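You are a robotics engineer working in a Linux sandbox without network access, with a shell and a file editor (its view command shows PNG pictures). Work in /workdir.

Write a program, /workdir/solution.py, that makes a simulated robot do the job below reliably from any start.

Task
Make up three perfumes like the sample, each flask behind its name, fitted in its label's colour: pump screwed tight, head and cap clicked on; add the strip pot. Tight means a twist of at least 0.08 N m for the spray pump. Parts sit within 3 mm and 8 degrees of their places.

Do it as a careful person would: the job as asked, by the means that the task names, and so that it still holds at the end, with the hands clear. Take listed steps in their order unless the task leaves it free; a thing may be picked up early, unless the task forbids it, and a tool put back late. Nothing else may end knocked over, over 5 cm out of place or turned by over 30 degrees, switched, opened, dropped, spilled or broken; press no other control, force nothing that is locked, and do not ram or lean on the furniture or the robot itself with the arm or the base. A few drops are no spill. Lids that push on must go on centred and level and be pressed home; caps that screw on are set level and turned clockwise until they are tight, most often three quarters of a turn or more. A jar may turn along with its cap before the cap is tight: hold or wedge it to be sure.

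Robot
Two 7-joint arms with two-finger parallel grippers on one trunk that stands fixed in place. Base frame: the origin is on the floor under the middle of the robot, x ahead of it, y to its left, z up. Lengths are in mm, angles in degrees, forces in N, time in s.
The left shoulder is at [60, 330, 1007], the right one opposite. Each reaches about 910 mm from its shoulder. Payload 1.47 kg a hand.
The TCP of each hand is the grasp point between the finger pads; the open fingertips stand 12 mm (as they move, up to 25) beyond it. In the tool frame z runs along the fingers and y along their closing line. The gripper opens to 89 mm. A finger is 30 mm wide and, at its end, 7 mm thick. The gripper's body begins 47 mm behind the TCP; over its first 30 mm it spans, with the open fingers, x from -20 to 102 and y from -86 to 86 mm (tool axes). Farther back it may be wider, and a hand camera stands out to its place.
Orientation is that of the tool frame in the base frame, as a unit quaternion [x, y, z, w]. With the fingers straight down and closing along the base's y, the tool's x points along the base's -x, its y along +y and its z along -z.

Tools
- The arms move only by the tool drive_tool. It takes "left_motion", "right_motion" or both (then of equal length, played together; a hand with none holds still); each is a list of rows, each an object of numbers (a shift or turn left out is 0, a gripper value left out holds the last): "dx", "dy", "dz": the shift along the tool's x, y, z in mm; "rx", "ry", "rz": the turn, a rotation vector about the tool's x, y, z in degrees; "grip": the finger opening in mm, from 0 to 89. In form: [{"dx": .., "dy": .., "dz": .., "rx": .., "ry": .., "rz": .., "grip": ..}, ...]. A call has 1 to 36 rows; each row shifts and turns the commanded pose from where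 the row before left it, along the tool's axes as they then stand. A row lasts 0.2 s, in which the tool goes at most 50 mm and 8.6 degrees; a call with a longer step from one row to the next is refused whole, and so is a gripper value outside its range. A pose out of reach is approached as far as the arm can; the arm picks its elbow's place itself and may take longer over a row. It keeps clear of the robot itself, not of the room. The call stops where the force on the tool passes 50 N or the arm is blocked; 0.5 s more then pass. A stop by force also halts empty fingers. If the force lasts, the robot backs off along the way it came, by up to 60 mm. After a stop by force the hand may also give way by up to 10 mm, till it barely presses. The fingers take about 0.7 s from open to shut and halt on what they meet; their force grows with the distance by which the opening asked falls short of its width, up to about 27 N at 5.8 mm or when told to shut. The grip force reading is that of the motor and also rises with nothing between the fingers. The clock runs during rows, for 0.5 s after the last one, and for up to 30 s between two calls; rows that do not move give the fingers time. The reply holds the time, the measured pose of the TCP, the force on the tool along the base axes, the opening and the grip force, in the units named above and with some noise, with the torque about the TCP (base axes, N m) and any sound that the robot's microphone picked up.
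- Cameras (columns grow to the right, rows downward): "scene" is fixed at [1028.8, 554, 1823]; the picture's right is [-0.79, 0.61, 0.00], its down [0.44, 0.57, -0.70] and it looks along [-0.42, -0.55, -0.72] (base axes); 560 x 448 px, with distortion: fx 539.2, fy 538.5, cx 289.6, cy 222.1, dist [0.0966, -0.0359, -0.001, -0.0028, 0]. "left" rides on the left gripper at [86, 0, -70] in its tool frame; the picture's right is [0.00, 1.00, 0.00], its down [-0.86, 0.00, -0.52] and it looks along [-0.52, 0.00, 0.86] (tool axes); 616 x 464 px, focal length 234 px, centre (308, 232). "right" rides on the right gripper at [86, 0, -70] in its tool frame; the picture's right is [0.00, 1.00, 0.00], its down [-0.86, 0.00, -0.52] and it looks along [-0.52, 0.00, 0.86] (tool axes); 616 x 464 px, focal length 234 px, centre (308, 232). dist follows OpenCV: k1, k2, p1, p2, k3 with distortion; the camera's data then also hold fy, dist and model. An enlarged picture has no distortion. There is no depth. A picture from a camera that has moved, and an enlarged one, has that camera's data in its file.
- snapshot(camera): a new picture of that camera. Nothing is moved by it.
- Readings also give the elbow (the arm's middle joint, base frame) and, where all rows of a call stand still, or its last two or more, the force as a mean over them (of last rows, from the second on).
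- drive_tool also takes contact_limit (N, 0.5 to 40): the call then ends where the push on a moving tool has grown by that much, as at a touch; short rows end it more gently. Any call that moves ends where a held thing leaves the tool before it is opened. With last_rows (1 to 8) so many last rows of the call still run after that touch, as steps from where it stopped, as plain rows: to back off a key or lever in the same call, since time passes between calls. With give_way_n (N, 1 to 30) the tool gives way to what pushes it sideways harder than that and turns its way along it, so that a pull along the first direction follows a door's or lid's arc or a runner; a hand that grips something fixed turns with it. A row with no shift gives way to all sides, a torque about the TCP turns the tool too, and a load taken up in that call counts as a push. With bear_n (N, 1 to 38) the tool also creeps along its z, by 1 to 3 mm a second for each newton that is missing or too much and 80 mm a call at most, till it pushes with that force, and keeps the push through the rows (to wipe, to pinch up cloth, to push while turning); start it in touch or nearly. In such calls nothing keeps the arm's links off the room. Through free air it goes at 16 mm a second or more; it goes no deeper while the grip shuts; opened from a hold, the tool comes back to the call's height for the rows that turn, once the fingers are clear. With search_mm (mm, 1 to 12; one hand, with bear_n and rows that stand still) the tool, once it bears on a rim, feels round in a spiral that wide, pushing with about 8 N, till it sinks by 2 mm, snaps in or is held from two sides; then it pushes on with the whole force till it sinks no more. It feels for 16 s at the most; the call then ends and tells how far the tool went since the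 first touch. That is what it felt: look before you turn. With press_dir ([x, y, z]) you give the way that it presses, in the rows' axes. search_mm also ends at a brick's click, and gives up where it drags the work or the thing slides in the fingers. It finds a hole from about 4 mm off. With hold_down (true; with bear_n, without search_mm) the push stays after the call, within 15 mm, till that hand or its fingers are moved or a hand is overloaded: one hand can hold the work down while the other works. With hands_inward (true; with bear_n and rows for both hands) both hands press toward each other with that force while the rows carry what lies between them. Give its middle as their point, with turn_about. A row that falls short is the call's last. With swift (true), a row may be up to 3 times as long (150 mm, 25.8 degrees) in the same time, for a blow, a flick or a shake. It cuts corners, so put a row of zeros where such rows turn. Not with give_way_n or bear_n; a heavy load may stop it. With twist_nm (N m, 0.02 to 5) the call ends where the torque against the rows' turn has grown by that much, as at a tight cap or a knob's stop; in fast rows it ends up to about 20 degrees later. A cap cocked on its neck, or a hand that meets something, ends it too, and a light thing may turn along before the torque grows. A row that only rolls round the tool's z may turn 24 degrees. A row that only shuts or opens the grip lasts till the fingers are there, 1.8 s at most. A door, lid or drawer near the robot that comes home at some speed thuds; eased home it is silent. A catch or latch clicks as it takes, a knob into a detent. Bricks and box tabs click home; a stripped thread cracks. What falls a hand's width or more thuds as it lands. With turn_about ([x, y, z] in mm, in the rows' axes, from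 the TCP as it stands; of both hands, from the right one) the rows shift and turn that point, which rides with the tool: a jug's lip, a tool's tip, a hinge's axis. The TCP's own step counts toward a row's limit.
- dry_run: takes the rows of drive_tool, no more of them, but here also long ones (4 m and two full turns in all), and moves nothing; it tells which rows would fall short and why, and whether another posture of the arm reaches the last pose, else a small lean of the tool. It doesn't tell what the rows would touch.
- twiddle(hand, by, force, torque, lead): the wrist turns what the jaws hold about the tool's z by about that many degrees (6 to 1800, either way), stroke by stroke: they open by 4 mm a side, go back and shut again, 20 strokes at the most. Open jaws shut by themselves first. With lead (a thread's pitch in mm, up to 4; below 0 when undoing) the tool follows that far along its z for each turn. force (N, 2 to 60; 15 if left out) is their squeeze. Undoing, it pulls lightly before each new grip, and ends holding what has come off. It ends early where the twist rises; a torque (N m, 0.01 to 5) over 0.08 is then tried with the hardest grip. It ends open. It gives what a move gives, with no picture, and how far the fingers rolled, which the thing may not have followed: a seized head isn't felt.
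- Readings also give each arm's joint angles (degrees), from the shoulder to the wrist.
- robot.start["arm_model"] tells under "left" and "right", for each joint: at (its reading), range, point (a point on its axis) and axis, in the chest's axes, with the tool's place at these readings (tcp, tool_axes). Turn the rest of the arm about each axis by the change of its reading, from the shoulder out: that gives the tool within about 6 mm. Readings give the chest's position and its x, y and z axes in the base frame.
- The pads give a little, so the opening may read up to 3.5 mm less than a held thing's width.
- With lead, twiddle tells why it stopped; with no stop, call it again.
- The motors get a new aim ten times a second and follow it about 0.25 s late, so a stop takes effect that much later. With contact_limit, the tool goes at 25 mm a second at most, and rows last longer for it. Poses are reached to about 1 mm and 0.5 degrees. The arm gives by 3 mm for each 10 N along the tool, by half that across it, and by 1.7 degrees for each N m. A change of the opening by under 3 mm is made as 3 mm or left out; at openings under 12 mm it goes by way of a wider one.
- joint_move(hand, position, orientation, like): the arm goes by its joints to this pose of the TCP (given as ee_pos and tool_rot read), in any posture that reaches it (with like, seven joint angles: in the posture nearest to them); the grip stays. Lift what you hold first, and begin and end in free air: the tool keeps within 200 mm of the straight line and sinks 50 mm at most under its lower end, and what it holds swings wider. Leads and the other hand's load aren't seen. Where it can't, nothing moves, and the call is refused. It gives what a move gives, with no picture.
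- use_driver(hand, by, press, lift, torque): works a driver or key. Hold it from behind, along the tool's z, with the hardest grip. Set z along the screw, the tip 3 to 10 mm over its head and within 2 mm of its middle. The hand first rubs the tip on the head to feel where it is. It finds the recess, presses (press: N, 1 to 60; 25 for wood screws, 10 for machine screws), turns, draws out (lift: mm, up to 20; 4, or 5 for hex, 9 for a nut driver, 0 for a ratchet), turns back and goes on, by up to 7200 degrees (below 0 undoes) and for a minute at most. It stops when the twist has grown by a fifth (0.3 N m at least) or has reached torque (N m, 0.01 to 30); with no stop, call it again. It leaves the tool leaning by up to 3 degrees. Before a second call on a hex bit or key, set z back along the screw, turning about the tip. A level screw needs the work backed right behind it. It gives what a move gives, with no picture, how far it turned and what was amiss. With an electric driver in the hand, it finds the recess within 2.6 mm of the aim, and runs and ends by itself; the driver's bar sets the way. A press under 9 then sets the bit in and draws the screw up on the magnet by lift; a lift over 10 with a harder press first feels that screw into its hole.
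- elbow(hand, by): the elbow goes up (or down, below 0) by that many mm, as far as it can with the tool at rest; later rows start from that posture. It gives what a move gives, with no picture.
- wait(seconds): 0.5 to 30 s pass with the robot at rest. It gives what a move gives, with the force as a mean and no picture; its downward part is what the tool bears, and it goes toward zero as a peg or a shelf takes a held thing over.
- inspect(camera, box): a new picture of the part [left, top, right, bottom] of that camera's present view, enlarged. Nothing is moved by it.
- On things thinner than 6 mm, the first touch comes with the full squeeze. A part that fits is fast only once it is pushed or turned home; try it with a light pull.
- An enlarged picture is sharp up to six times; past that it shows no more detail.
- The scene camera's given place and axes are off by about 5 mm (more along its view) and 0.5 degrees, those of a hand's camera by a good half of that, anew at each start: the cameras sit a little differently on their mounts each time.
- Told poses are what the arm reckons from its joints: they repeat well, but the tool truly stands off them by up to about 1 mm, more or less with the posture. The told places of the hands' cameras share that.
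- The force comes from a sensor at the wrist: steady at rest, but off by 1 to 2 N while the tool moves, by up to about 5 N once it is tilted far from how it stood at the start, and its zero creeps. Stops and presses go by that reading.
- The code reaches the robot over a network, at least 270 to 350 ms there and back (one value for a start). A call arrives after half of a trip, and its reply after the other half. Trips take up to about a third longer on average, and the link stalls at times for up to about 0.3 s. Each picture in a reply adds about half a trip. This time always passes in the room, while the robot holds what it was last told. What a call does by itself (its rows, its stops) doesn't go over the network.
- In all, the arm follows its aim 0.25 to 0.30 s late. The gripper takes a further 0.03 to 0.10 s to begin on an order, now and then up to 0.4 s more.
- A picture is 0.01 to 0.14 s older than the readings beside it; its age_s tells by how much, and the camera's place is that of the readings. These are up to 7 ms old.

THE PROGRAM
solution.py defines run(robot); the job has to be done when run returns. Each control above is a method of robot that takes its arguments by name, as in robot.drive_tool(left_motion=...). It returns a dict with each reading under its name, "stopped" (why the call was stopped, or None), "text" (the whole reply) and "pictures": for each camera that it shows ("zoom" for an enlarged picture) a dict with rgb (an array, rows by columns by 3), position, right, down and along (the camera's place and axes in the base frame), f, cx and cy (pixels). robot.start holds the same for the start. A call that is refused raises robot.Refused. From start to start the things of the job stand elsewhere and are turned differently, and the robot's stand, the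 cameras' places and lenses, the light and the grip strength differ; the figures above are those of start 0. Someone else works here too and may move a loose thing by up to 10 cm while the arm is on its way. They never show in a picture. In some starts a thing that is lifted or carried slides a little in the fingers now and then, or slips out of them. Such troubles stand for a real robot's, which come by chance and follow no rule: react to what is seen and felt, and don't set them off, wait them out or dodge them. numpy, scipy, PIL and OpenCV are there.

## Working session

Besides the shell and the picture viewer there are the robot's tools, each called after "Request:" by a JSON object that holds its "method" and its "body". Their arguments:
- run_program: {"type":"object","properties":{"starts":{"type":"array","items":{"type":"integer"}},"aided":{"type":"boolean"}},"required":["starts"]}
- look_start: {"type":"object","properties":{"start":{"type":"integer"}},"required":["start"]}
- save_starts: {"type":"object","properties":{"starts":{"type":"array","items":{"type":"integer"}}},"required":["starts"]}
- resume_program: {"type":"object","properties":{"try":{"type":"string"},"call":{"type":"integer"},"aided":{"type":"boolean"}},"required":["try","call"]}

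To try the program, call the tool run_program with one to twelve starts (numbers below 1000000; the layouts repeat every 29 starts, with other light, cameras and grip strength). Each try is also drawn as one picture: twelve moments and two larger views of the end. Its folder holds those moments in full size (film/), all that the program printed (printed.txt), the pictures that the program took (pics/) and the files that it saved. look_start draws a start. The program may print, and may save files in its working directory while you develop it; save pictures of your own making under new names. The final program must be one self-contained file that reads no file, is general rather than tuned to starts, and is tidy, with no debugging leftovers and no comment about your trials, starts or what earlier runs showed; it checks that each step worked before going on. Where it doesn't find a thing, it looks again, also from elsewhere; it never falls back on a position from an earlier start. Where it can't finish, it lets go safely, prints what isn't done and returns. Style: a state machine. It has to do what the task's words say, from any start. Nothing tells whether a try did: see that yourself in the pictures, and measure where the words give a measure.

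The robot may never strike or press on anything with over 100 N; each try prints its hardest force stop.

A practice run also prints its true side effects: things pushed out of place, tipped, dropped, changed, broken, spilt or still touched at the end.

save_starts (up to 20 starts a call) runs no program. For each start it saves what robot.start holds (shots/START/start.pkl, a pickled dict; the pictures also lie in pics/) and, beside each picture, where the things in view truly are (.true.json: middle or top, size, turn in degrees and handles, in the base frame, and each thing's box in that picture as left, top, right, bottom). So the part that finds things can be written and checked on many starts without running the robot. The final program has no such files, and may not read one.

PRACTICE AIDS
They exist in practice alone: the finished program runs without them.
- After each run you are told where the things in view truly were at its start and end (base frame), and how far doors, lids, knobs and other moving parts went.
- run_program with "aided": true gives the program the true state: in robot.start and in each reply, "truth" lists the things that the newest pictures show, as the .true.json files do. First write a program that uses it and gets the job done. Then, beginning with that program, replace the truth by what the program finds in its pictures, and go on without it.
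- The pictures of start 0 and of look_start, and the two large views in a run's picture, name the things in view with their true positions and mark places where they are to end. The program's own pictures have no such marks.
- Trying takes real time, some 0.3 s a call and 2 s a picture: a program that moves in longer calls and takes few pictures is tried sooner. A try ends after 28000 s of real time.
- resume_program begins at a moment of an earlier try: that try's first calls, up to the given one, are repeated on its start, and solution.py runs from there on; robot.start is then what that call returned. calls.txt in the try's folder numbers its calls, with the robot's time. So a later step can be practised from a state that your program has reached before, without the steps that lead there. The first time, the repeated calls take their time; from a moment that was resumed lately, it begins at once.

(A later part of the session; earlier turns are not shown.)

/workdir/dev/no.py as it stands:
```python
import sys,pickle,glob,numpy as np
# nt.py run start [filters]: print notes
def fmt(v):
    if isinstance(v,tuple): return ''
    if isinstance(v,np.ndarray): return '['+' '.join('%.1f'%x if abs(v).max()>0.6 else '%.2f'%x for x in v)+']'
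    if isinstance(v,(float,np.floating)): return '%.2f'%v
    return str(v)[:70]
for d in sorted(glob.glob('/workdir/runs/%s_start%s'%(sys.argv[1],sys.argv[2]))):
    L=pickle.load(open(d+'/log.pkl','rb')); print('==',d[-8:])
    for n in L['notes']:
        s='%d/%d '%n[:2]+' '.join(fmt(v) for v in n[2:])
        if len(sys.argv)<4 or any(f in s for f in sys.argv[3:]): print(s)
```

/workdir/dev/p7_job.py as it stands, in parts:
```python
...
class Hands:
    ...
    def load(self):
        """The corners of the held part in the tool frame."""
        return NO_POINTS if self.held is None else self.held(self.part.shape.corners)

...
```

Request:
{"method": "run_program", "body": {"starts": [200,201,202,203,204,205,206,207,208,209], "aided": true}}

```text
start 200: the program ran to its end; ended at 1671 s after 852 calls; force stops 0; side effects: none; picture: runs/043_start200/film.png
truly, at the start (base frame, mm): iris flask middle [616.0, 140.0, 799.0], turned -75.0 degrees; cedar flask middle [686.0, 140.0, 799.0], turned -110.0 degrees; rose flask middle [546.0, 140.0, 799.0], turned -82.0 degrees; strip pot middle [674.0, -340.0, 809.0], turned -85.0 degrees; spray pump middle [683.0, -240.0, 805.0], turned -90.0 degrees; spray head middle [537.0, -305.0, 774.0], turned -90.0 degrees; flask cap middle [686.0, 218.0, 786.0], turned -90.0 degrees; spray pump middle [529.0, -218.0, 779.0], turned 35.0 degrees; spray head middle [587.0, -305.0, 774.0], turned -90.0 degrees; flask cap middle [616.0, 218.0, 786.0], turned -90.0 degrees; spray pump middle [615.0, -240.0, 805.0], turned -90.0 degrees; spray head middle [637.0, -305.0, 774.0], turned -90.0 degrees; flask cap middle [536.0, 221.0, 782.0], turned -107.0 degrees
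truly, at the end (base frame, mm): iris flask middle [606.0, 41.0, 807.0], turned -90.0 degrees; cedar flask middle [605.0, -24.0, 807.0], turned -90.0 degrees; rose flask middle [605.0, -90.0, 807.0], turned -90.0 degrees; strip pot middle [605.0, -153.0, 817.0], turned 4.0 degrees; spray pump middle [606.0, 41.0, 819.0], turned 97.0 degrees; spray head middle [606.0, 42.0, 853.0], turned -80.0 degrees; flask cap middle [606.0, 41.0, 847.0], turned -90.0 degrees; spray pump middle [605.0, -24.0, 819.0], turned 19.0 degrees; flask cap middle [605.0, -24.0, 847.0], turned -26.0 degrees; spray pump middle [605.0, -90.0, 819.0], turned -164.0 degrees; flask cap middle [605.0, -90.0, 847.0], turned -79.0 degrees
truly, parts that move: palette lid turns from 0 (shut) to 115 (open) degrees: -0 at the start, -0 to -0 on the way, -0 at the end; right bench drawer slides from 0 (shut) to 280 (open) mm: 0 at the start, 0 to 0 on the way, 0 at the end; left bench drawer slides from 0 (shut) to 280 (open) mm: 0 at the start, 0 to 0 on the way, 0 at the end; face brush head turns from 0 (shut) to 360 (open) degrees: 0 at the start, 0 to 0 on the way, 0 at the end
done: three perfumes and the strip pot are on the stand
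calls 852 t 1670.3 cpu 222

start 201: the program ran to its end; ended at 1449 s after 752 calls; force stops 0; side effects: none; picture: runs/043_start201/film.png
truly, at the start (base frame, mm): iris flask middle [616.0, 140.0, 799.0], turned -75.0 degrees; cedar flask middle [697.0, 126.0, 799.0], turned -40.0 degrees; rose flask middle [565.0, 121.0, 799.0], turned 69.0 degrees; strip pot middle [797.0, -178.0, 776.0], turned -84.0 degrees; spray pump middle [683.0, -240.0, 805.0], turned -90.0 degrees; spray head middle [559.0, -294.0, 774.0], turned 70.0 degrees; flask cap middle [686.0, 218.0, 786.0], turned -90.0 degrees; spray pump middle [547.0, -240.0, 805.0], turned -90.0 degrees; spray head middle [601.0, -312.0, 774.0], turned 162.0 degrees; flask cap middle [616.0, 218.0, 786.0], turned -90.0 degrees; spray pump middle [615.0, -240.0, 805.0], turned -90.0 degrees; spray head middle [637.0, -305.0, 774.0], turned -90.0 degrees; flask cap middle [553.0, 205.0, 782.0], turned -70.0 degrees; nail polish cap middle [760.0, 361.0, 799.0], turned -88.0 degrees; nail polish cap middle [762.0, 407.0, 799.0], turned -102.0 degrees; wiping sponge middle [800.0, -640.0, 775.0]
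truly, at the end (base frame, mm): iris flask middle [606.0, 41.0, 807.0], turned 90.0 degrees; cedar flask middle [605.0, -24.0, 807.0], turned -89.0 degrees; rose flask middle [605.0, -91.0, 807.0], turned 90.0 degrees; strip pot middle [605.0, -153.0, 817.0], turned -64.0 degrees; flask cap middle [606.0, 41.0, 847.0], turned -91.0 degrees; flask cap middle [605.0, -24.0, 847.0], turned -29.0 degrees; flask cap middle [605.0, -91.0, 847.0], turned -149.0 degrees
truly, parts that move: palette lid turns from 0 (shut) to 115 (open) degrees: -0 at the start, -0 to -0 on the way, -0 at the end; right bench drawer slides from 0 (shut) to 280 (open) mm: 0 at the start, 0 to 0 on the way, 0 at the end; face brush head turns from 0 (shut) to 360 (open) degrees: 0 at the start, 0 to 0 on the way, 0 at the end; left bench drawer slides from 0 (shut) to 280 (open) mm: 0 at the start, 0 to 0 on the way, 0 at the end
done: three perfumes and the strip pot are on the stand
calls 752 t 1449.0 cpu 145

start 202: the program ran to its end; ended at 1371 s after 742 calls; force stops 0; side effects: none; picture: runs/043_start202/film.png
truly, at the start (base frame, mm): iris flask middle [616.0, 240.0, 799.0], turned -75.0 degrees; cedar flask middle [686.0, 240.0, 799.0], turned -110.0 degrees; rose flask middle [546.0, 240.0, 799.0], turned -82.0 degrees; strip pot middle [729.0, -361.0, 801.0], turned 13.0 degrees; spray pump middle [683.0, -140.0, 805.0], turned -90.0 degrees; spray head middle [537.0, -205.0, 774.0], turned -90.0 degrees; flask cap middle [697.0, 337.0, 782.0], turned 179.0 degrees; spray pump middle [547.0, -140.0, 805.0], turned -90.0 degrees; spray head middle [590.0, -214.0, 774.0], turned 111.0 degrees; flask cap middle [616.0, 318.0, 786.0], turned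 -90.0 degrees; spray pump middle [615.0, -140.0, 805.0], turned -90.0 degrees; spray head middle [637.0, -205.0, 774.0], turned -90.0 degrees; flask cap middle [546.0, 318.0, 786.0], turned -90.0 degrees
truly, at the end (base frame, mm): iris flask middle [605.0, 141.0, 807.0], turned -90.0 degrees; cedar flask middle [605.0, 75.0, 807.0], turned -90.0 degrees; rose flask middle [605.0, 10.0, 807.0], turned -89.0 degrees; strip pot middle [605.0, -52.0, 817.0], turned -125.0 degrees; spray pump middle [605.0, 141.0, 819.0], turned -88.0 degrees; spray head middle [605.0, 141.0, 852.0], turned -112.0 degrees; flask cap middle [605.0, 141.0, 847.0], turned 65.0 degrees; spray pump middle [605.0, 75.0, 819.0], turned -63.0 degrees; flask cap middle [605.0, 75.0, 847.0], turned -83.0 degrees; spray pump middle [605.0, 10.0, 819.0], turned -25.0 degrees; flask cap middle [605.0, 10.0, 847.0], turned -15.0 degrees
truly, parts that move: palette lid turns from 0 (shut) to 115 (open) degrees: -0 at the start, -0 to -0 on the way, -0 at the end; left bench drawer slides from 0 (shut) to 280 (open) mm: 0 at the start, 0 to 0 on the way, 0 at the end; right bench drawer slides from 0 (shut) to 280 (open) mm: 0 at the start, 0 to 0 on the way, 0 at the end; face brush head turns from 0 (shut) to 360 (open) degrees: 0 at the start, 0 to 0 on the way, 0 at the end
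done: three perfumes and the strip pot are on the stand
calls 742 t 1370.6 cpu 135

start 203: the program ran to its end; ended at 2552 s after 1401 calls; force stops 0; side effects: none; picture: runs/043_start203/film.png
truly, at the start (base frame, mm): iris flask middle [667.0, 51.0, 799.0], turned 59.0 degrees; cedar flask middle [736.0, 40.0, 799.0], turned -110.0 degrees; rose flask middle [590.0, 56.0, 799.0], turned 17.0 degrees; strip pot middle [675.0, -462.0, 809.0], turned -55.0 degrees; spray pump middle [733.0, -340.0, 805.0], turned -90.0 degrees; spray head middle [587.0, -405.0, 774.0], turned -90.0 degrees; flask cap middle [736.0, 118.0, 786.0], turned -90.0 degrees; spray pump middle [597.0, -340.0, 805.0], turned -90.0 degrees; spray head middle [640.0, -389.0, 774.0], turned -63.0 degrees; flask cap middle [666.0, 118.0, 786.0], turned -90.0 degrees; spray pump middle [665.0, -340.0, 805.0], turned -90.0 degrees; spray head middle [701.0, -387.0, 774.0], turned 16.0 degrees; flask cap middle [596.0, 118.0, 786.0], turned -90.0 degrees
truly, at the end (base frame, mm): iris flask middle [655.0, -58.0, 807.0], turned 90.0 degrees; cedar flask middle [630.0, 49.0, 781.0], turned -119.0 degrees; rose flask middle [654.0, -191.0, 807.0], turned -90.0 degrees; spray pump middle [655.0, -58.0, 819.0], turned -75.0 degrees; flask cap middle [655.0, -58.0, 847.0], turned -105.0 degrees; spray pump middle [597.0, -340.0, 805.0], turned -90.0 degrees; spray head middle [640.0, -389.0, 774.0], turned -63.0 degrees; flask cap middle [666.0, 118.0, 786.0], turned -90.0 degrees; spray pump middle [668.0, -265.0, 791.0], turned 39.0 degrees; spray head middle [701.0, -387.0, 774.0], turned 16.0 degrees; flask cap middle [596.0, 118.0, 786.0], turned -90.0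 degrees
truly, parts that move: palette lid turns from 0 (shut) to 115 (open) degrees: -0 at the start, -0 to -0 on the way, -0 at the end; right bench drawer slides from 0 (shut) to 280 (open) mm: 0 at the start, 0 to 0 on the way, 0 at the end; face brush head turns from 0 (shut) to 360 (open) degrees: 0 at the start, 0 to 0 on the way, 0 at the end
not done: blue glass flask, black pump, black head, black cap, red pump, red head, red cap, strip pot
calls 1401 t 2552.2 cpu 512

start 204: the program ran to its end; ended at 1284 s after 688 calls; force stops 0; side effects: none; picture: runs/043_start204/film.png
truly, at the start (base frame, mm): iris flask middle [648.0, 195.0, 799.0], turned 26.0 degrees; cedar flask middle [736.0, 190.0, 799.0], turned -110.0 degrees; rose flask middle [596.0, 190.0, 799.0], turned -82.0 degrees; strip pot middle [650.0, -304.0, 809.0], turned -115.0 degrees; spray pump middle [733.0, -190.0, 805.0], turned -90.0 degrees; spray head middle [587.0, -255.0, 774.0], turned -90.0 degrees; flask cap middle [736.0, 268.0, 786.0], turned -90.0 degrees; spray pump middle [611.0, -163.0, 779.0], turned 46.0 degrees; spray head middle [653.0, -241.0, 774.0], turned 77.0 degrees; flask cap middle [666.0, 268.0, 786.0], turned -90.0 degrees; spray pump middle [665.0, -190.0, 805.0], turned -90.0 degrees; spray head middle [687.0, -255.0, 774.0], turned -90.0 degrees; flask cap middle [605.0, 256.0, 782.0], turned 95.0 degrees; perfume stand middle [642.0, 0.0, 779.0], turned -90.0 degrees; craft board middle [665.0, 0.0, 787.0], turned -90.0 degrees
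truly, at the end (base frame, mm): iris flask middle [655.0, 91.0, 807.0], turned 90.0 degrees; cedar flask middle [655.0, 25.0, 807.0], turned -90.0 degrees; rose flask middle [655.0, -40.0, 807.0], turned 90.0 degrees; strip pot middle [655.0, -102.0, 817.0], turned -14.0 degrees; spray pump middle [655.0, 91.0, 819.0], turned -92.0 degrees; spray head middle [655.0, 91.0, 852.0], turned -7.0 degrees; flask cap middle [655.0, 91.0, 847.0], turned -179.0 degrees; spray pump middle [655.0, 25.0, 819.0], turned 160.0 degrees; flask cap middle [655.0, 25.0, 847.0], turned -164.0 degrees; spray pump middle [655.0, -40.0, 819.0], turned -106.0 degrees; flask cap middle [655.0, -40.0, 847.0], turned -163.0 degrees
truly, parts that move: palette lid turns from 0 (shut) to 115 (open) degrees: -0 at the start, -0 to -0 on the way, -0 at the end; right bench drawer slides from 0 (shut) to 280 (open) mm: 0 at the start, 0 to 0 on the way, 0 at the end; left bench drawer slides from 0 (shut) to 280 (open) mm: 0 at the start, 0 to 0 on the way, 0 at the end
done: three perfumes and the strip pot are on the stand
calls 688 t 1284.2 cpu 133

start 205: the program ran to its end; ended at 2318 s after 1269 calls; force stops 0; side effects: none; picture: runs/043_start205/film.png
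truly, at the start (base frame, mm): iris flask middle [716.0, 90.0, 799.0], turned -75.0 degrees; cedar flask middle [799.0, 93.0, 799.0], turned -9.0 degrees; rose flask middle [646.0, 90.0, 799.0], turned -82.0 degrees; strip pot middle [633.0, -393.0, 809.0], turned 82.0 degrees; spray pump middle [783.0, -290.0, 805.0], turned -90.0 degrees; spray head middle [637.0, -355.0, 774.0], turned -90.0 degrees; flask cap middle [786.0, 168.0, 786.0], turned -90.0 degrees; spray pump middle [647.0, -290.0, 805.0], turned -90.0 degrees; spray head middle [687.0, -355.0, 774.0], turned -90.0 degrees; flask cap middle [734.0, 170.0, 782.0], turned -144.0 degrees; spray pump middle [715.0, -290.0, 805.0], turned -90.0 degrees; spray head middle [737.0, -355.0, 774.0], turned -90.0 degrees; flask cap middle [641.0, 151.0, 782.0], turned 174.0 degrees
truly, at the end (base frame, mm): iris flask middle [705.0, -9.0, 807.0], turned -90.0 degrees; cedar flask middle [705.0, -74.0, 807.0], turned -90.0 degrees; rose flask middle [705.0, -140.0, 807.0], turned -90.0 degrees; strip pot middle [690.0, -260.0, 820.0], turned 151.0 degrees; spray pump middle [705.0, -9.0, 819.0], turned -76.0 degrees; spray head middle [706.0, -9.0, 852.0], turned -132.0 degrees; flask cap middle [705.0, -9.0, 847.0], turned -150.0 degrees; spray pump middle [705.0, -74.0, 819.0], turned 164.0 degrees; flask cap middle [705.0, -74.0, 847.0], turned -152.0 degrees; spray pump middle [705.0, -140.0, 819.0], turned -27.0 degrees; flask cap middle [705.0, -140.0, 847.0], turned 124.0 degrees
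truly, parts that move: palette lid turns from 0 (shut) to 115 (open) degrees: -0 at the start, -0 to -0 on the way, -0 at the end; right bench drawer slides from 0 (shut) to 280 (open) mm: 0 at the start, 0 to 0 on the way, 0 at the end; left bench drawer slides from 0 (shut) to 280 (open) mm: 0 at the start, 0 to 0 on the way, 0 at the end; face brush head turns from 0 (shut) to 360 (open) degrees: 0 at the start, 0 to 0 on the way, 0 at the end
not done: strip pot
calls 1269 t 2318.1 cpu 325

start 206: the program ran to its end; ended at 1617 s after 879 calls; force stops 0; side effects: none; picture: runs/043_start206/film.png
truly, at the start (base frame, mm): iris flask middle [666.0, 190.0, 799.0], turned -75.0 degrees; cedar flask middle [720.0, 209.0, 799.0], turned 30.0 degrees; rose flask middle [596.0, 190.0, 799.0], turned -82.0 degrees; strip pot middle [674.0, -367.0, 801.0], turned 82.0 degrees; spray pump middle [733.0, -190.0, 805.0], turned -90.0 degrees; spray head middle [580.0, -240.0, 774.0], turned 156.0 degrees; flask cap middle [736.0, 268.0, 786.0], turned -90.0 degrees; spray pump middle [597.0, -190.0, 805.0], turned -90.0 degrees; spray head middle [640.0, -240.0, 774.0], turned -26.0 degrees; flask cap middle [662.0, 287.0, 782.0], turned 9.0 degrees; spray pump middle [665.0, -190.0, 805.0], turned -90.0 degrees; spray head middle [687.0, -255.0, 774.0], turned -90.0 degrees; flask cap middle [582.0, 279.0, 782.0], turned -157.0 degrees
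truly, at the end (base frame, mm): iris flask middle [655.0, 92.0, 807.0], turned -90.0 degrees; cedar flask middle [655.0, 25.0, 807.0], turned 90.0 degrees; rose flask middle [656.0, -40.0, 807.0], turned -90.0 degrees; strip pot middle [654.0, -103.0, 817.0], turned -167.0 degrees; spray pump middle [819.0, 14.0, 770.0], turned -49.0 degrees; spray head middle [581.0, -240.0, 774.0], turned 156.0 degrees; flask cap middle [736.0, 268.0, 786.0], turned -90.0 degrees; spray pump middle [655.0, 25.0, 819.0], turned -173.0 degrees; flask cap middle [655.0, 25.0, 847.0], turned 87.0 degrees; spray pump middle [656.0, -40.0, 819.0], turned 178.0 degrees; flask cap middle [656.0, -40.0, 847.0], turned 140.0 degrees
truly, parts that move: palette lid turns from 0 (shut) to 115 (open) degrees: -0 at the start, -0 to -0 on the way, -0 at the end; left bench drawer slides from 0 (shut) to 280 (open) mm: 0 at the start, 0 to 0 on the way, 0 at the end; right bench drawer slides from 0 (shut) to 280 (open) mm: 0 at the start, 0 to 0 on the way, 0 at the end; face brush head turns from 0 (shut) to 360 (open) degrees: 0 at the start, 0 to 0 on the way, 0 at the end
not done: gold pump, gold head, gold cap
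calls 879 t 1617.2 cpu 280

start 207: the program ran to its end; ended at 1755 s after 982 calls; force stops 0; side effects: pf cap red on the floor; picture: runs/043_start207/film.png
truly, at the start (base frame, mm): iris flask middle [616.0, 140.0, 799.0], turned -75.0 degrees; cedar flask middle [670.0, 139.0, 799.0], turned 11.0 degrees; rose flask middle [563.0, 155.0, 799.0], turned 173.0 degrees; strip pot middle [708.0, -367.0, 809.0], turned 46.0 degrees; spray pump middle [683.0, -240.0, 805.0], turned -90.0 degrees; spray head middle [540.0, -317.0, 774.0], turned -15.0 degrees; flask cap middle [686.0, 218.0, 786.0], turned -90.0 degrees; spray pump middle [547.0, -240.0, 805.0], turned -90.0 degrees; spray head middle [587.0, -305.0, 774.0], turned -90.0 degrees; flask cap middle [630.0, 223.0, 782.0], turned 46.0 degrees; spray pump middle [629.0, -271.0, 779.0], turned 133.0 degrees; spray head middle [637.0, -305.0, 774.0], turned -90.0 degrees; flask cap middle [546.0, 218.0, 786.0], turned -90.0 degrees; perfume stand middle [592.0, -50.0, 779.0], turned -90.0 degrees; craft board middle [615.0, -50.0, 787.0], turned -90.0 degrees; sample spray middle [702.0, -18.0, 818.0], turned -90.0 degrees
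truly, at the end (base frame, mm): iris flask middle [606.0, 42.0, 807.0], turned -90.0 degrees; cedar flask middle [605.0, -24.0, 807.0], turned 90.0 degrees; rose flask middle [605.0, -91.0, 807.0], turned 90.0 degrees; strip pot middle [605.0, -151.0, 817.0], turned 109.0 degrees; spray pump middle [606.0, 42.0, 819.0], turned 60.0 degrees; spray head middle [606.0, 42.0, 852.0], turned 64.0 degrees; flask cap middle [606.0, 42.0, 847.0], turned -92.0 degrees; spray pump middle [605.0, -24.0, 819.0], turned -161.0 degrees; flask cap middle [605.0, -24.0, 847.0], turned -79.0 degrees; spray pump middle [605.0, -91.0, 819.0], turned -161.0 degrees; spray head middle [605.0, -91.0, 852.0], turned -42.0 degrees; flask cap middle [299.0, 125.0, 15.0], turned -93.0 degrees
truly, parts that move: palette lid turns from 0 (shut) to 115 (open) degrees: -0 at the start, -0 to -0 on the way, -0 at the end; right bench drawer slides from 0 (shut) to 280 (open) mm: 0 at the start, 0 to 0 on the way, 0 at the end; face brush head turns from 0 (shut) to 360 (open) degrees: 0 at the start, 0 to 0 on the way, 0 at the end; face brush button slides from 0 (shut) to 2 (open) mm: -0 at the start, -0 to -0 on the way, -0 at the end; left bench drawer slides from 0 (shut) to 280 (open) mm: 0 at the start, 0 to 0 on the way, 0 at the end
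not done: red cap
calls 982 t 1754.7 cpu 231

start 208: the program ran to its end; ended at 1309 s after 702 calls; force stops 0; side effects: none; picture: runs/043_start208/film.png
truly, at the start (base frame, mm): iris flask middle [597.0, 178.0, 799.0], turned 142.0 degrees; cedar flask middle [702.0, 171.0, 799.0], turned 103.0 degrees; rose flask middle [546.0, 190.0, 799.0], turned -82.0 degrees; strip pot middle [533.0, -298.0, 809.0], turned 101.0 degrees; spray pump middle [683.0, -190.0, 805.0], turned -90.0 degrees; spray head middle [571.0, -265.0, 774.0], turned 73.0 degrees; flask cap middle [686.0, 268.0, 786.0], turned -90.0 degrees; spray pump middle [547.0, -190.0, 805.0], turned -90.0 degrees; spray head middle [606.0, -268.0, 774.0], turned -105.0 degrees; flask cap middle [616.0, 268.0, 786.0], turned -90.0 degrees; spray pump middle [615.0, -190.0, 805.0], turned -90.0 degrees; spray head middle [637.0, -255.0, 774.0], turned -90.0 degrees; flask cap middle [546.0, 268.0, 786.0], turned -90.0 degrees; perfume stand middle [592.0, 0.0, 779.0], turned -90.0 degrees; craft board middle [615.0, 0.0, 787.0], turned -90.0 degrees; sample spray middle [703.0, 32.0, 818.0], turned -90.0 degrees
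truly, at the end (base frame, mm): iris flask middle [604.0, 91.0, 807.0], turned 90.0 degrees; cedar flask middle [605.0, 25.0, 807.0], turned 90.0 degrees; rose flask middle [604.0, -40.0, 807.0], turned -90.0 degrees; strip pot middle [603.0, -102.0, 817.0], turned -169.0 degrees; spray pump middle [604.0, 91.0, 819.0], turned -76.0 degrees; spray head middle [604.0, 91.0, 852.0], turned 3.0 degrees; flask cap middle [604.0, 91.0, 847.0], turned -133.0 degrees; spray pump middle [605.0, 25.0, 819.0], turned -73.0 degrees; spray head middle [605.0, 25.0, 853.0], turned -114.0 degrees; flask cap middle [605.0, 25.0, 847.0], turned -75.0 degrees; spray pump middle [604.0, -40.0, 819.0], turned -165.0 degrees; spray head middle [604.0, -40.0, 852.0], turned -180.0 degrees; flask cap middle [604.0, -40.0, 847.0], turned 119.0 degrees
truly, parts that move: palette lid turns from 0 (shut) to 115 (open) degrees: -0 at the start, -0 to -0 on the way, -0 at the end; left bench drawer slides from 0 (shut) to 280 (open) mm: 0 at the start, 0 to 0 on the way, 0 at the end; right bench drawer slides from 0 (shut) to 280 (open) mm: 0 at the start, 0 to 0 on the way, 0 at the end; face brush head turns from 0 (shut) to 360 (open) degrees: 0 at the start, 0 to 0 on the way, 0 at the end
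done: three perfumes and the strip pot are on the stand
calls 702 t 1308.5 cpu 151

start 209: the program ran to its end; ended at 1959 s after 1101 calls; force stops 0; side effects: none; picture: runs/043_start209/film.png
truly, at the start (base frame, mm): iris flask middle [616.0, 140.0, 799.0], turned -75.0 degrees; cedar flask middle [686.0, 140.0, 799.0], turned -110.0 degrees; rose flask middle [546.0, 140.0, 799.0], turned -82.0 degrees; strip pot middle [516.0, -346.0, 809.0], turned 78.0 degrees; spray pump middle [683.0, -240.0, 805.0], turned -90.0 degrees; spray head middle [537.0, -305.0, 774.0], turned -90.0 degrees; flask cap middle [686.0, 218.0, 786.0], turned -90.0 degrees; spray pump middle [535.0, -267.0, 779.0], turned 84.0 degrees; spray head middle [587.0, -305.0, 774.0], turned -90.0 degrees; flask cap middle [616.0, 218.0, 786.0], turned -90.0 degrees; spray pump middle [631.0, -265.0, 779.0], turned 140.0 degrees; spray head middle [637.0, -305.0, 774.0], turned -90.0 degrees; flask cap middle [546.0, 218.0, 786.0], turned -90.0 degrees; wiping sponge middle [800.0, -640.0, 775.0]; glass cleaner trigger middle [895.0, -650.0, 925.0], turned to -0.0 degrees (shut 0.0, open 22.0); colour swatch tile middle [805.0, -520.0, 764.0], turned -90.0 degrees
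truly, at the end (base frame, mm): iris flask middle [605.0, 41.0, 807.0], turned -90.0 degrees; cedar flask middle [605.0, -24.0, 807.0], turned -90.0 degrees; rose flask middle [605.0, -90.0, 807.0], turned -91.0 degrees; strip pot middle [604.0, -152.0, 817.0], turned 2.0 degrees; spray pump middle [605.0, 41.0, 819.0], turned -59.0 degrees; spray head middle [605.0, 41.0, 853.0], turned -44.0 degrees; flask cap middle [605.0, 41.0, 847.0], turned 87.0 degrees; spray head middle [605.0, -24.0, 853.0], turned -28.0 degrees; flask cap middle [605.0, -24.0, 847.0], turned 164.0 degrees; spray pump middle [796.0, -48.0, 770.0], turned 45.0 degrees; spray head middle [637.0, -305.0, 774.0], turned -90.0 degrees; flask cap middle [546.0, 218.0, 786.0], turned -90.0 degrees
truly, parts that move: glass cleaner trigger turns from 0 (shut) to 22 (open) degrees: -0 at the start, -0 to -0 on the way, -0 at the end; palette lid turns from 0 (shut) to 115 (open) degrees: -0 at the start, -0 to -0 on the way, -0 at the end; right bench drawer slides from 0 (shut) to 280 (open) mm: 0 at the start, 0 to 0 on the way, 0 at the end; face brush head turns from 0 (shut) to 360 (open) degrees: 0 at the start, 0 to 0 on the way, 0 at the end; left bench drawer slides from 0 (shut) to 280 (open) mm: 0 at the start, 0 to 0 on the way, 0 at the end
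not done: red pump, red head, red cap
calls 1101 t 1959.0 cpu 377
```

```bash
cd /workdir/dev; cat > t61.py <<'E'
import pickle,sys,glob,numpy as np
# look_around results against truth, and what followed
for d in sorted(glob.glob('/workdir/runs/%s_start%s/log.pkl'%(sys.argv[1],sys.argv[2] if len(sys.argv)>2 else '*'))):
    L=pickle.load(open(d,'rb')); print('==',d[-11:-8]); H={}
    for n in L['notes']:
        k=n[2]
        if k=='INJECTED': cur=n[3]; H[cur]=''
        elif k in('look','around','plan'): cur=n[3]
        if k in('look','around','plan','TROUBLE') and 'cur' in globals() and cur in H:
            if k=='look': H[cur]+=' L%d:%.2f'%(n[1],n[4])
            if k=='plan': H[cur]+=' P'+('r' if 'REST' in n[5] else '')
            if k=='TROUBLE' and 'inj' not in n[4]: H[cur]+=' !'+n[3]
            if k=='around':
                kind=cur.split()[-1]; ts=[t for e in L['log'][n[1]-3:n[1]+1] for t in e['truth'] if t['name'].endswith(kind) and np.linalg.norm(np.array(t['centre'])-n[7])<30]
                t=min(ts,key=lambda t:np.linalg.norm(np.array(t['centre'])-n[7])) if ts else None
                H[cur]+=' A(%.2f %.2f %d/%s)'%(n[5],n[6],n[8],t and t['tilt'])
    for k,v in H.items(): print(' ',k.replace('glass ',''),v[:260])
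E
python3 t61.py 043; python3 no.py 043 '*' weighed | grep -v == | awk '{printf "%s ",$3}'
```

```text
== 200
  pink flask  L51:1.00 P
  blue flask  L41:0.57 A(0.73 0.79 89/90) Pr L55:0.76 A(0.78 0.77 91/90) P
  gold pump  L73:0.94 Pr L82:0.70 A(0.62 0.63 88/88) P
== 201
  blue flask  L34:0.94 P
  yellow flask  L49:0.96 P
  red pump  L70:0.93 A(0.84 0.85 88/88) Pr L76:0.71 A(0.65 0.66 87/88) P
== 202
  pink flask  L38:1.00 P
  gold pump  L59:0.92 A(0.38 0.88 74/75) Pr L65:0.95 P
  strip pot  L112:0.80 A(0.81 0.81 0/0) P
== 203
  pink flask  L30:1.00 P
  blue flask  L45:0.95 L61:0.95 L62:0.95 Pr !PICK L72:0.95 Pr !PICK L82:0.95 Pr
  yellow flask  L57:0.97 P
  red pump  L99:0.27 A(0.31 0.37 165/None) L111:0.80 A(0.29 0.72 14/115) L115:0.68 A(0.68 0.71 37/115) L119:0.69 A(0.68 0.72 38/115) L123:0.66 A(0.67 0.73 35/115)
  strip pot  L145:0.82 A(0.81 0.82 0/0) P !SET L159:0.91 A(0.80 0.79 0/0) P !SET L173:0.92 A(0.80 0.80 0/0) P !SET L187:0.92 A(0.81 0.81 0/0) P !SET L201:0.91 A(0.83 0.83 0/0) P !SET
== 204
  pink flask  L30:0.83 A(0.83 0.88 89/90) P
== 205
  pink flask  L30:1.00 P
  blue flask  L45:0.93 A(0.87 0.87 90/90) Pr L62:0.83 A(0.84 0.88 90/90) P !PICK L80:0.84 A(0.83 0.90 90/90) P !SET L94:0.85 A(0.78 0.86 90/90) P
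  yellow flask  L76:0.98 P
  black pump  L115:0.97 Pr L121:0.70 A(0.60 0.61 89/89) P
  strip pot  L173:0.28 A(0.22 0.21 136/None) L185:0.25 L202:0.34 A(0.23 0.21 107/None)
== 206
  pink flask  L58:1.00 P
  blue flask  L41:0.83 A(0.79 0.85 90/90) Pr L62:0.82 A(0.78 0.85 89/90) P
  yellow flask  L69:0.96 P
  gold pump  L106:0.28 A(0.24 0.38 7/None) L118:0.55 A(0.60 0.65 88/89) Pr !PICK
  strip pot  L169:0.88 A(0.81 0.82 0/0) P
== 207
  pink flask  L30:0.99 P
  blue flask  L45:0.98 P
  yellow flask  L60:0.97 P
  gold pump  L75:0.93 Pr L84:0.72 A(0.65 0.65 90/90) P
  red cap 
  strip pot  L180:0.86 A(0.86 0.85 0/0) P
== 208
  pink flask  L63:1.00 P
  blue flask  L41:0.92 A(0.91 0.91 0/0) P
  yellow flask  L59:0.95 P
  gold cap  L106:0.90 A(0.90 0.91 90/90) P
== 209
  pink flask  L30:0.99 P L116:0.75 A(0.85 0.85 0/0)
  gold pump  L67:0.99 Pr L121:0.98 P
  red pump  L93:0.70 A(0.50 0.74 49/129) P !SET L124:0.27 A(0.28 0.37 11/None) L144:0.25 A(0.28 0.36 31/None) L171:0.61 !SCREW
  black cap  L208:0.98 P
  gold cap  L214:0.91 A(0.91 0.94 90/90) Pr L220:0.92 A(0.93 0.93 88/90) P
0.00 -0.10 -0.20 -0.20 -0.10 0.20 0.10 -0.10 -0.20 0.10 0.30 -0.20 -0.30 0.20 0.00 -0.10 -0.40 0.20 0.10 0.20 0.50 0.00 -0.10 0.10 0.10 0.00 0.00 0.00 -0.10 0.30 -0.10 0.00 0.20 -0.20 0.30 -0.10 0.20 0.60 0.30 0.20 0.40 -0.10 -0.40 0.20 0.40 0.00 0.10 -0.20 -0.10 0.10 0.20 -0.10 0.20 -0.10 0.00 0.40 0.10 0.10 0.50 0.30 -0.30 -0.10 -0.10 0.10 -0.30 0.00 0.30 -0.20 -0.20 0.10 -0.10 0.30 0.10 0.10 0.20 0.10 0.30 0.00 -0.20 -0.10 0.10 0.00 0.30 0.10 -0.30 0.00 0.30 -0.10 -0.40 0.10 0.30 0.10 0.50 0.00 -0.20 0.20 0.00 
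```

```bash
cd /workdir/dev; python3 - <<'E'
import pickle,glob,numpy as np
D=[]
for d in glob.glob('/workdir/runs/043_start*/log.pkl'):
    C=pickle.load(open(d,'rb'))['calls']
    for a,b in zip(C,C[1:]):
        if a['name']==b['name']=='wait':
            D.append([np.array(b['read'][h+'_contact_force'])-a['read'][h+'_contact_force'] for h in('left','right')])
            ex=b['extra']
print(len(D),np.std(D,0),ex)
E
python3 lv.py 4 0.62 043:203:111,112,113,114 043:209:93,94,95,96 043:205:173,185 043:206:118 043:203:62
```

```text
62 [[0.08505675 0.07868588 0.07709947]
 [0.14076682 0.19301674 0.15947364]] 
```

View /workdir/v/m.png

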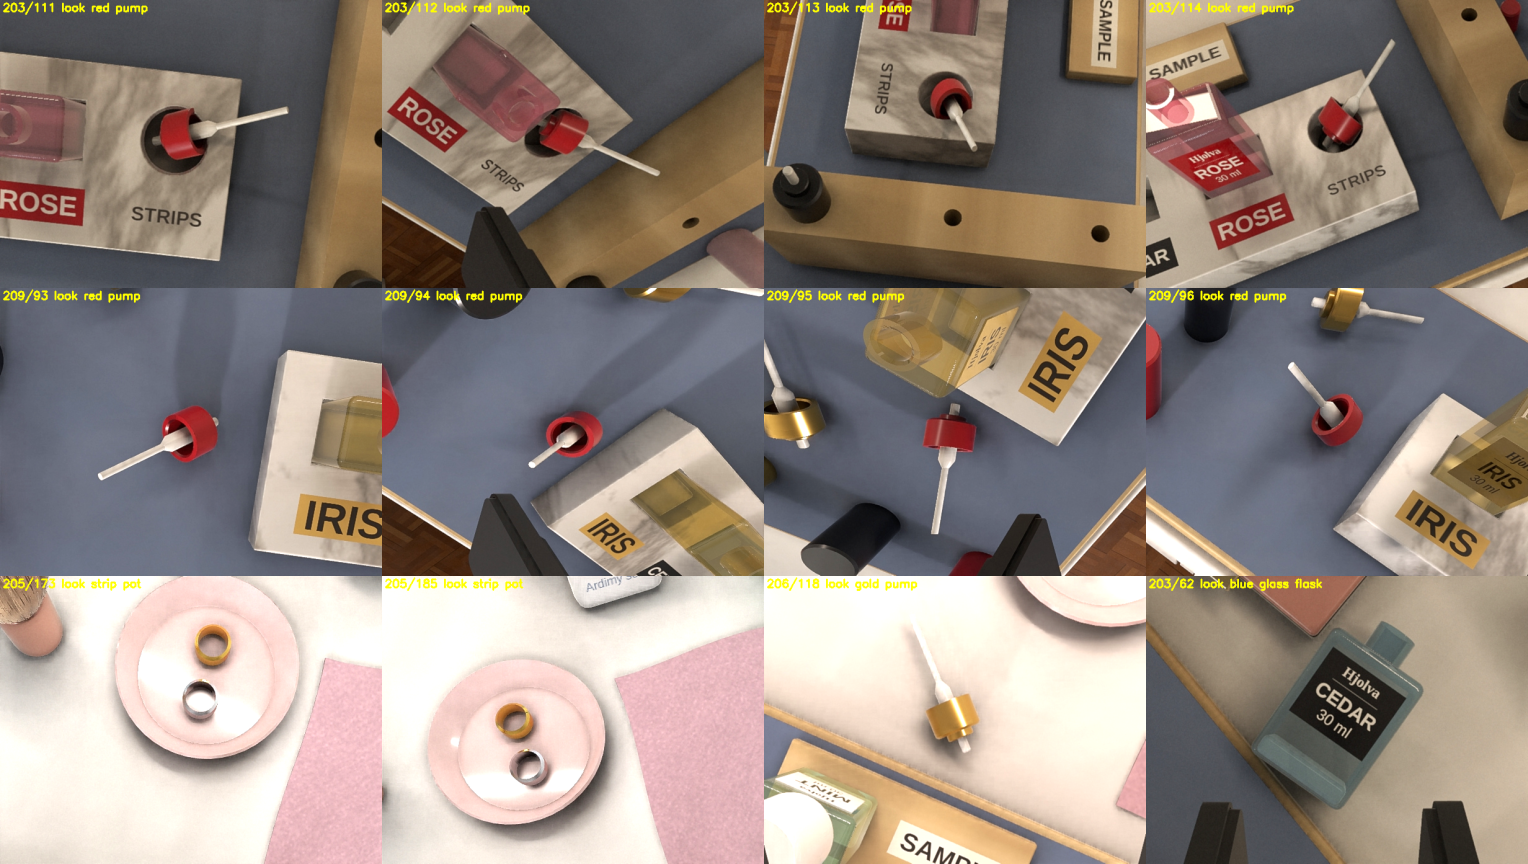

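```bash
cd /workdir/dev; python3 no.py 043 206 TROUBLE "gold pump" | grep -v offers | cut -c1-150 | tail -12; python3 no.py 043 203 TROUBLE | cut -c1-130 | head -8; python3 no.py 043 205 TROUBLE | cut -c1-130;  python3 - <<'E'
import pickle
for s,nm in ((205,'strip pot'),(206,'gold pump'),(203,'red pump'),(209,'red pump')):
    L=pickle.load(open('/workdir/runs/043_start%d/log.pkl'%s,'rb')); on=False; c=0
    for n in L['notes']:
        if n[2]=='INJECTED' and n[3]==nm: on=True
        if on and n[2]=='offers' and c<3: c+=1; print(s,n[1],[(float(o[1]),[int(x) for x in o[2]],float(o[3])) for o in n[3] if o[0]==nm])
E
```

```text
559/117 scan [('gold pump', ([812.0, -3.0, 771.0], np.False_)), ('gold head', ([580
562/118 look gold pump 0.55 [-1.0 -0.7 -0.0] 
574/121 around gold pump 4 0.60 0.65 [811.5 -2.7 771.0] 88.72  
577/121 plan gold pump 0 r25.5 59/25>59/-59 w21 REST
578/122 there gold pump 0.41 [-0.7 -0.9 -0.0] 0.65 
580/123 there gold pump 0.54 [-0.35 0.27 -0.02] 1.00 
581/123 grip gold pump 0.00 21.40
581/123 TROUBLE PICK the gold pump is not between the fingers
581/123 PRINT pick: the gold pump is not between the fingers
611/131 scan [('gold pump', None), ('gold head', ([581.0, -240.0, 774.0], np.True_)
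640/139 scan [('gold pump', None), ('gold head', ([581.0, -240.0, 774.0], np.True_)
842/168 scan [('gold pump', ([807.0, 2.0, 771.0], np.False_)), ('gold head', ([581.
== start203
259/63 TROUBLE PICK the hand met something beside the blue glass flask
299/73 TROUBLE PICK the hand met something beside the blue glass flask
777/150 TROUBLE SET the strip pot does not go to its place
918/164 TROUBLE SET the strip pot does not go to its place
1060/178 TROUBLE SET the strip pot does not go to its place
1217/192 TROUBLE SET the strip pot does not go to its place
1361/206 TROUBLE SET the strip pot does not go to its place
== start205
269/67 TROUBLE PICK the blue glass flask is not where it was seen
440/85 TROUBLE SET the blue glass flask does not go to its place
205 164 [(0.46, [690, -255, 783], -0.0), (0.39, [689, -243, 793], 1.0), (0.38, [962, -163, 775], 0.0), (0.34, [973, -96, 775], 0.0), (0.33, [946, -110, 775], -0.0), (0.34, [948, -153, 775], -0.0)]
205 172 [(0.55, [941, -127, 775], -0.0), (0.48, [932, -119, 785], 1.0), (0.49, [942, -137, 775], -0.0), (0.47, [902, 62, 775], -0.0), (0.39, [689, -253, 783], -0.0)]
205 184 [(0.5, [694, -252, 783], 0.0), (0.51, [970, -96, 775], -0.0), (0.56, [972, -166, 775], -0.0), (0.4, [690, -243, 793], 1.0), (0.29, [975, -451, 785], 1.0), (0.26, [975, -449, 785], 1.0)]
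206 83 [(0.48, [814, 417, 771], 0.0), (0.35, [618, 92, 801], -0.0), (0.48, [814, 416, 771], 0.0), (0.38, [618, 104, 801], 0.0), (0.36, [575, -242, 779], -0.0), (0.38, [812, -1, 771], 0.0)]
206 97 [(0.43, [812, 411, 771], 0.0), (0.4, [616, 83, 801], 0.0), (0.42, [808, 413, 771], 0.0), (0.42, [617, 87, 801], -0.0), (0.46, [812, -2, 771], -0.0), (0.45, [812, -2, 771], -0.0)]
206 105 [(0.51, [813, 413, 771], 0.0), (0.58, [816, 417, 771], 0.0), (0.44, [811, -2, 771], 0.0), (0.34, [812, -1, 771], 0.0), (0.34, [616, 106, 801], 0.0), (0.33, [616, 82, 801], -0.0)]
203 98 [(0.61, [819, 314, 771], -0.0), (0.62, [809, 305, 771], -0.0), (0.62, [816, 315, 771], 0.0), (0.4, [617, -187, 801], 0.0), (0.41, [653, -259, 801], -0.0), (0.4, [617, -175, 801], -0.0)]
203 110 [(0.54, [654, -260, 801], 0.0), (0.54, [809, 306, 771], -0.0), (0.37, [617, -189, 801], 0.0), (0.36, [599, 115, 779], -0.0), (0.33, [617, -183, 801], -0.0)]
203 144 [(0.54, [650, -257, 801], 0.0), (0.34, [617, -189, 801], -0.0)]
209 92 [(0.63, [597, 114, 779], -0.0), (0.5, [767, 411, 771], -0.0), (0.5, [767, 411, 771], -0.0), (0.37, [567, -82, 801], -0.0), (0.38, [568, -105, 801], 0.0), (0.49, [764, 409, 771], -0.0)]
209 115 [(0.38, [603, -90, 841], 1.0), (0.26, [602, -92, 835], 1.0), (0.59, [767, 415, 771], -0.0), (0.53, [764, 410, 771], 0.0), (0.39, [568, -94, 801], 0.0), (0.53, [763, 409, 771], -0.0), (0.39, [568, -85, 801], -0.0), (0.53, [763, 409, 771], -0.0)]
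209 135 [(0.41, [604, -88, 841], 1.0), (0.29, [604, -88, 835], 1.0), (0.36, [567, -89, 801], -0.0), (0.35, [567, -90, 801], -0.0), (0.31, [549, 213, 779], 0.0), (0.3, [546, 223, 779], 0.0), (0.46, [762, 410, 771], -0.0), (0.26, [633, -303, 779], -0.0)]
```

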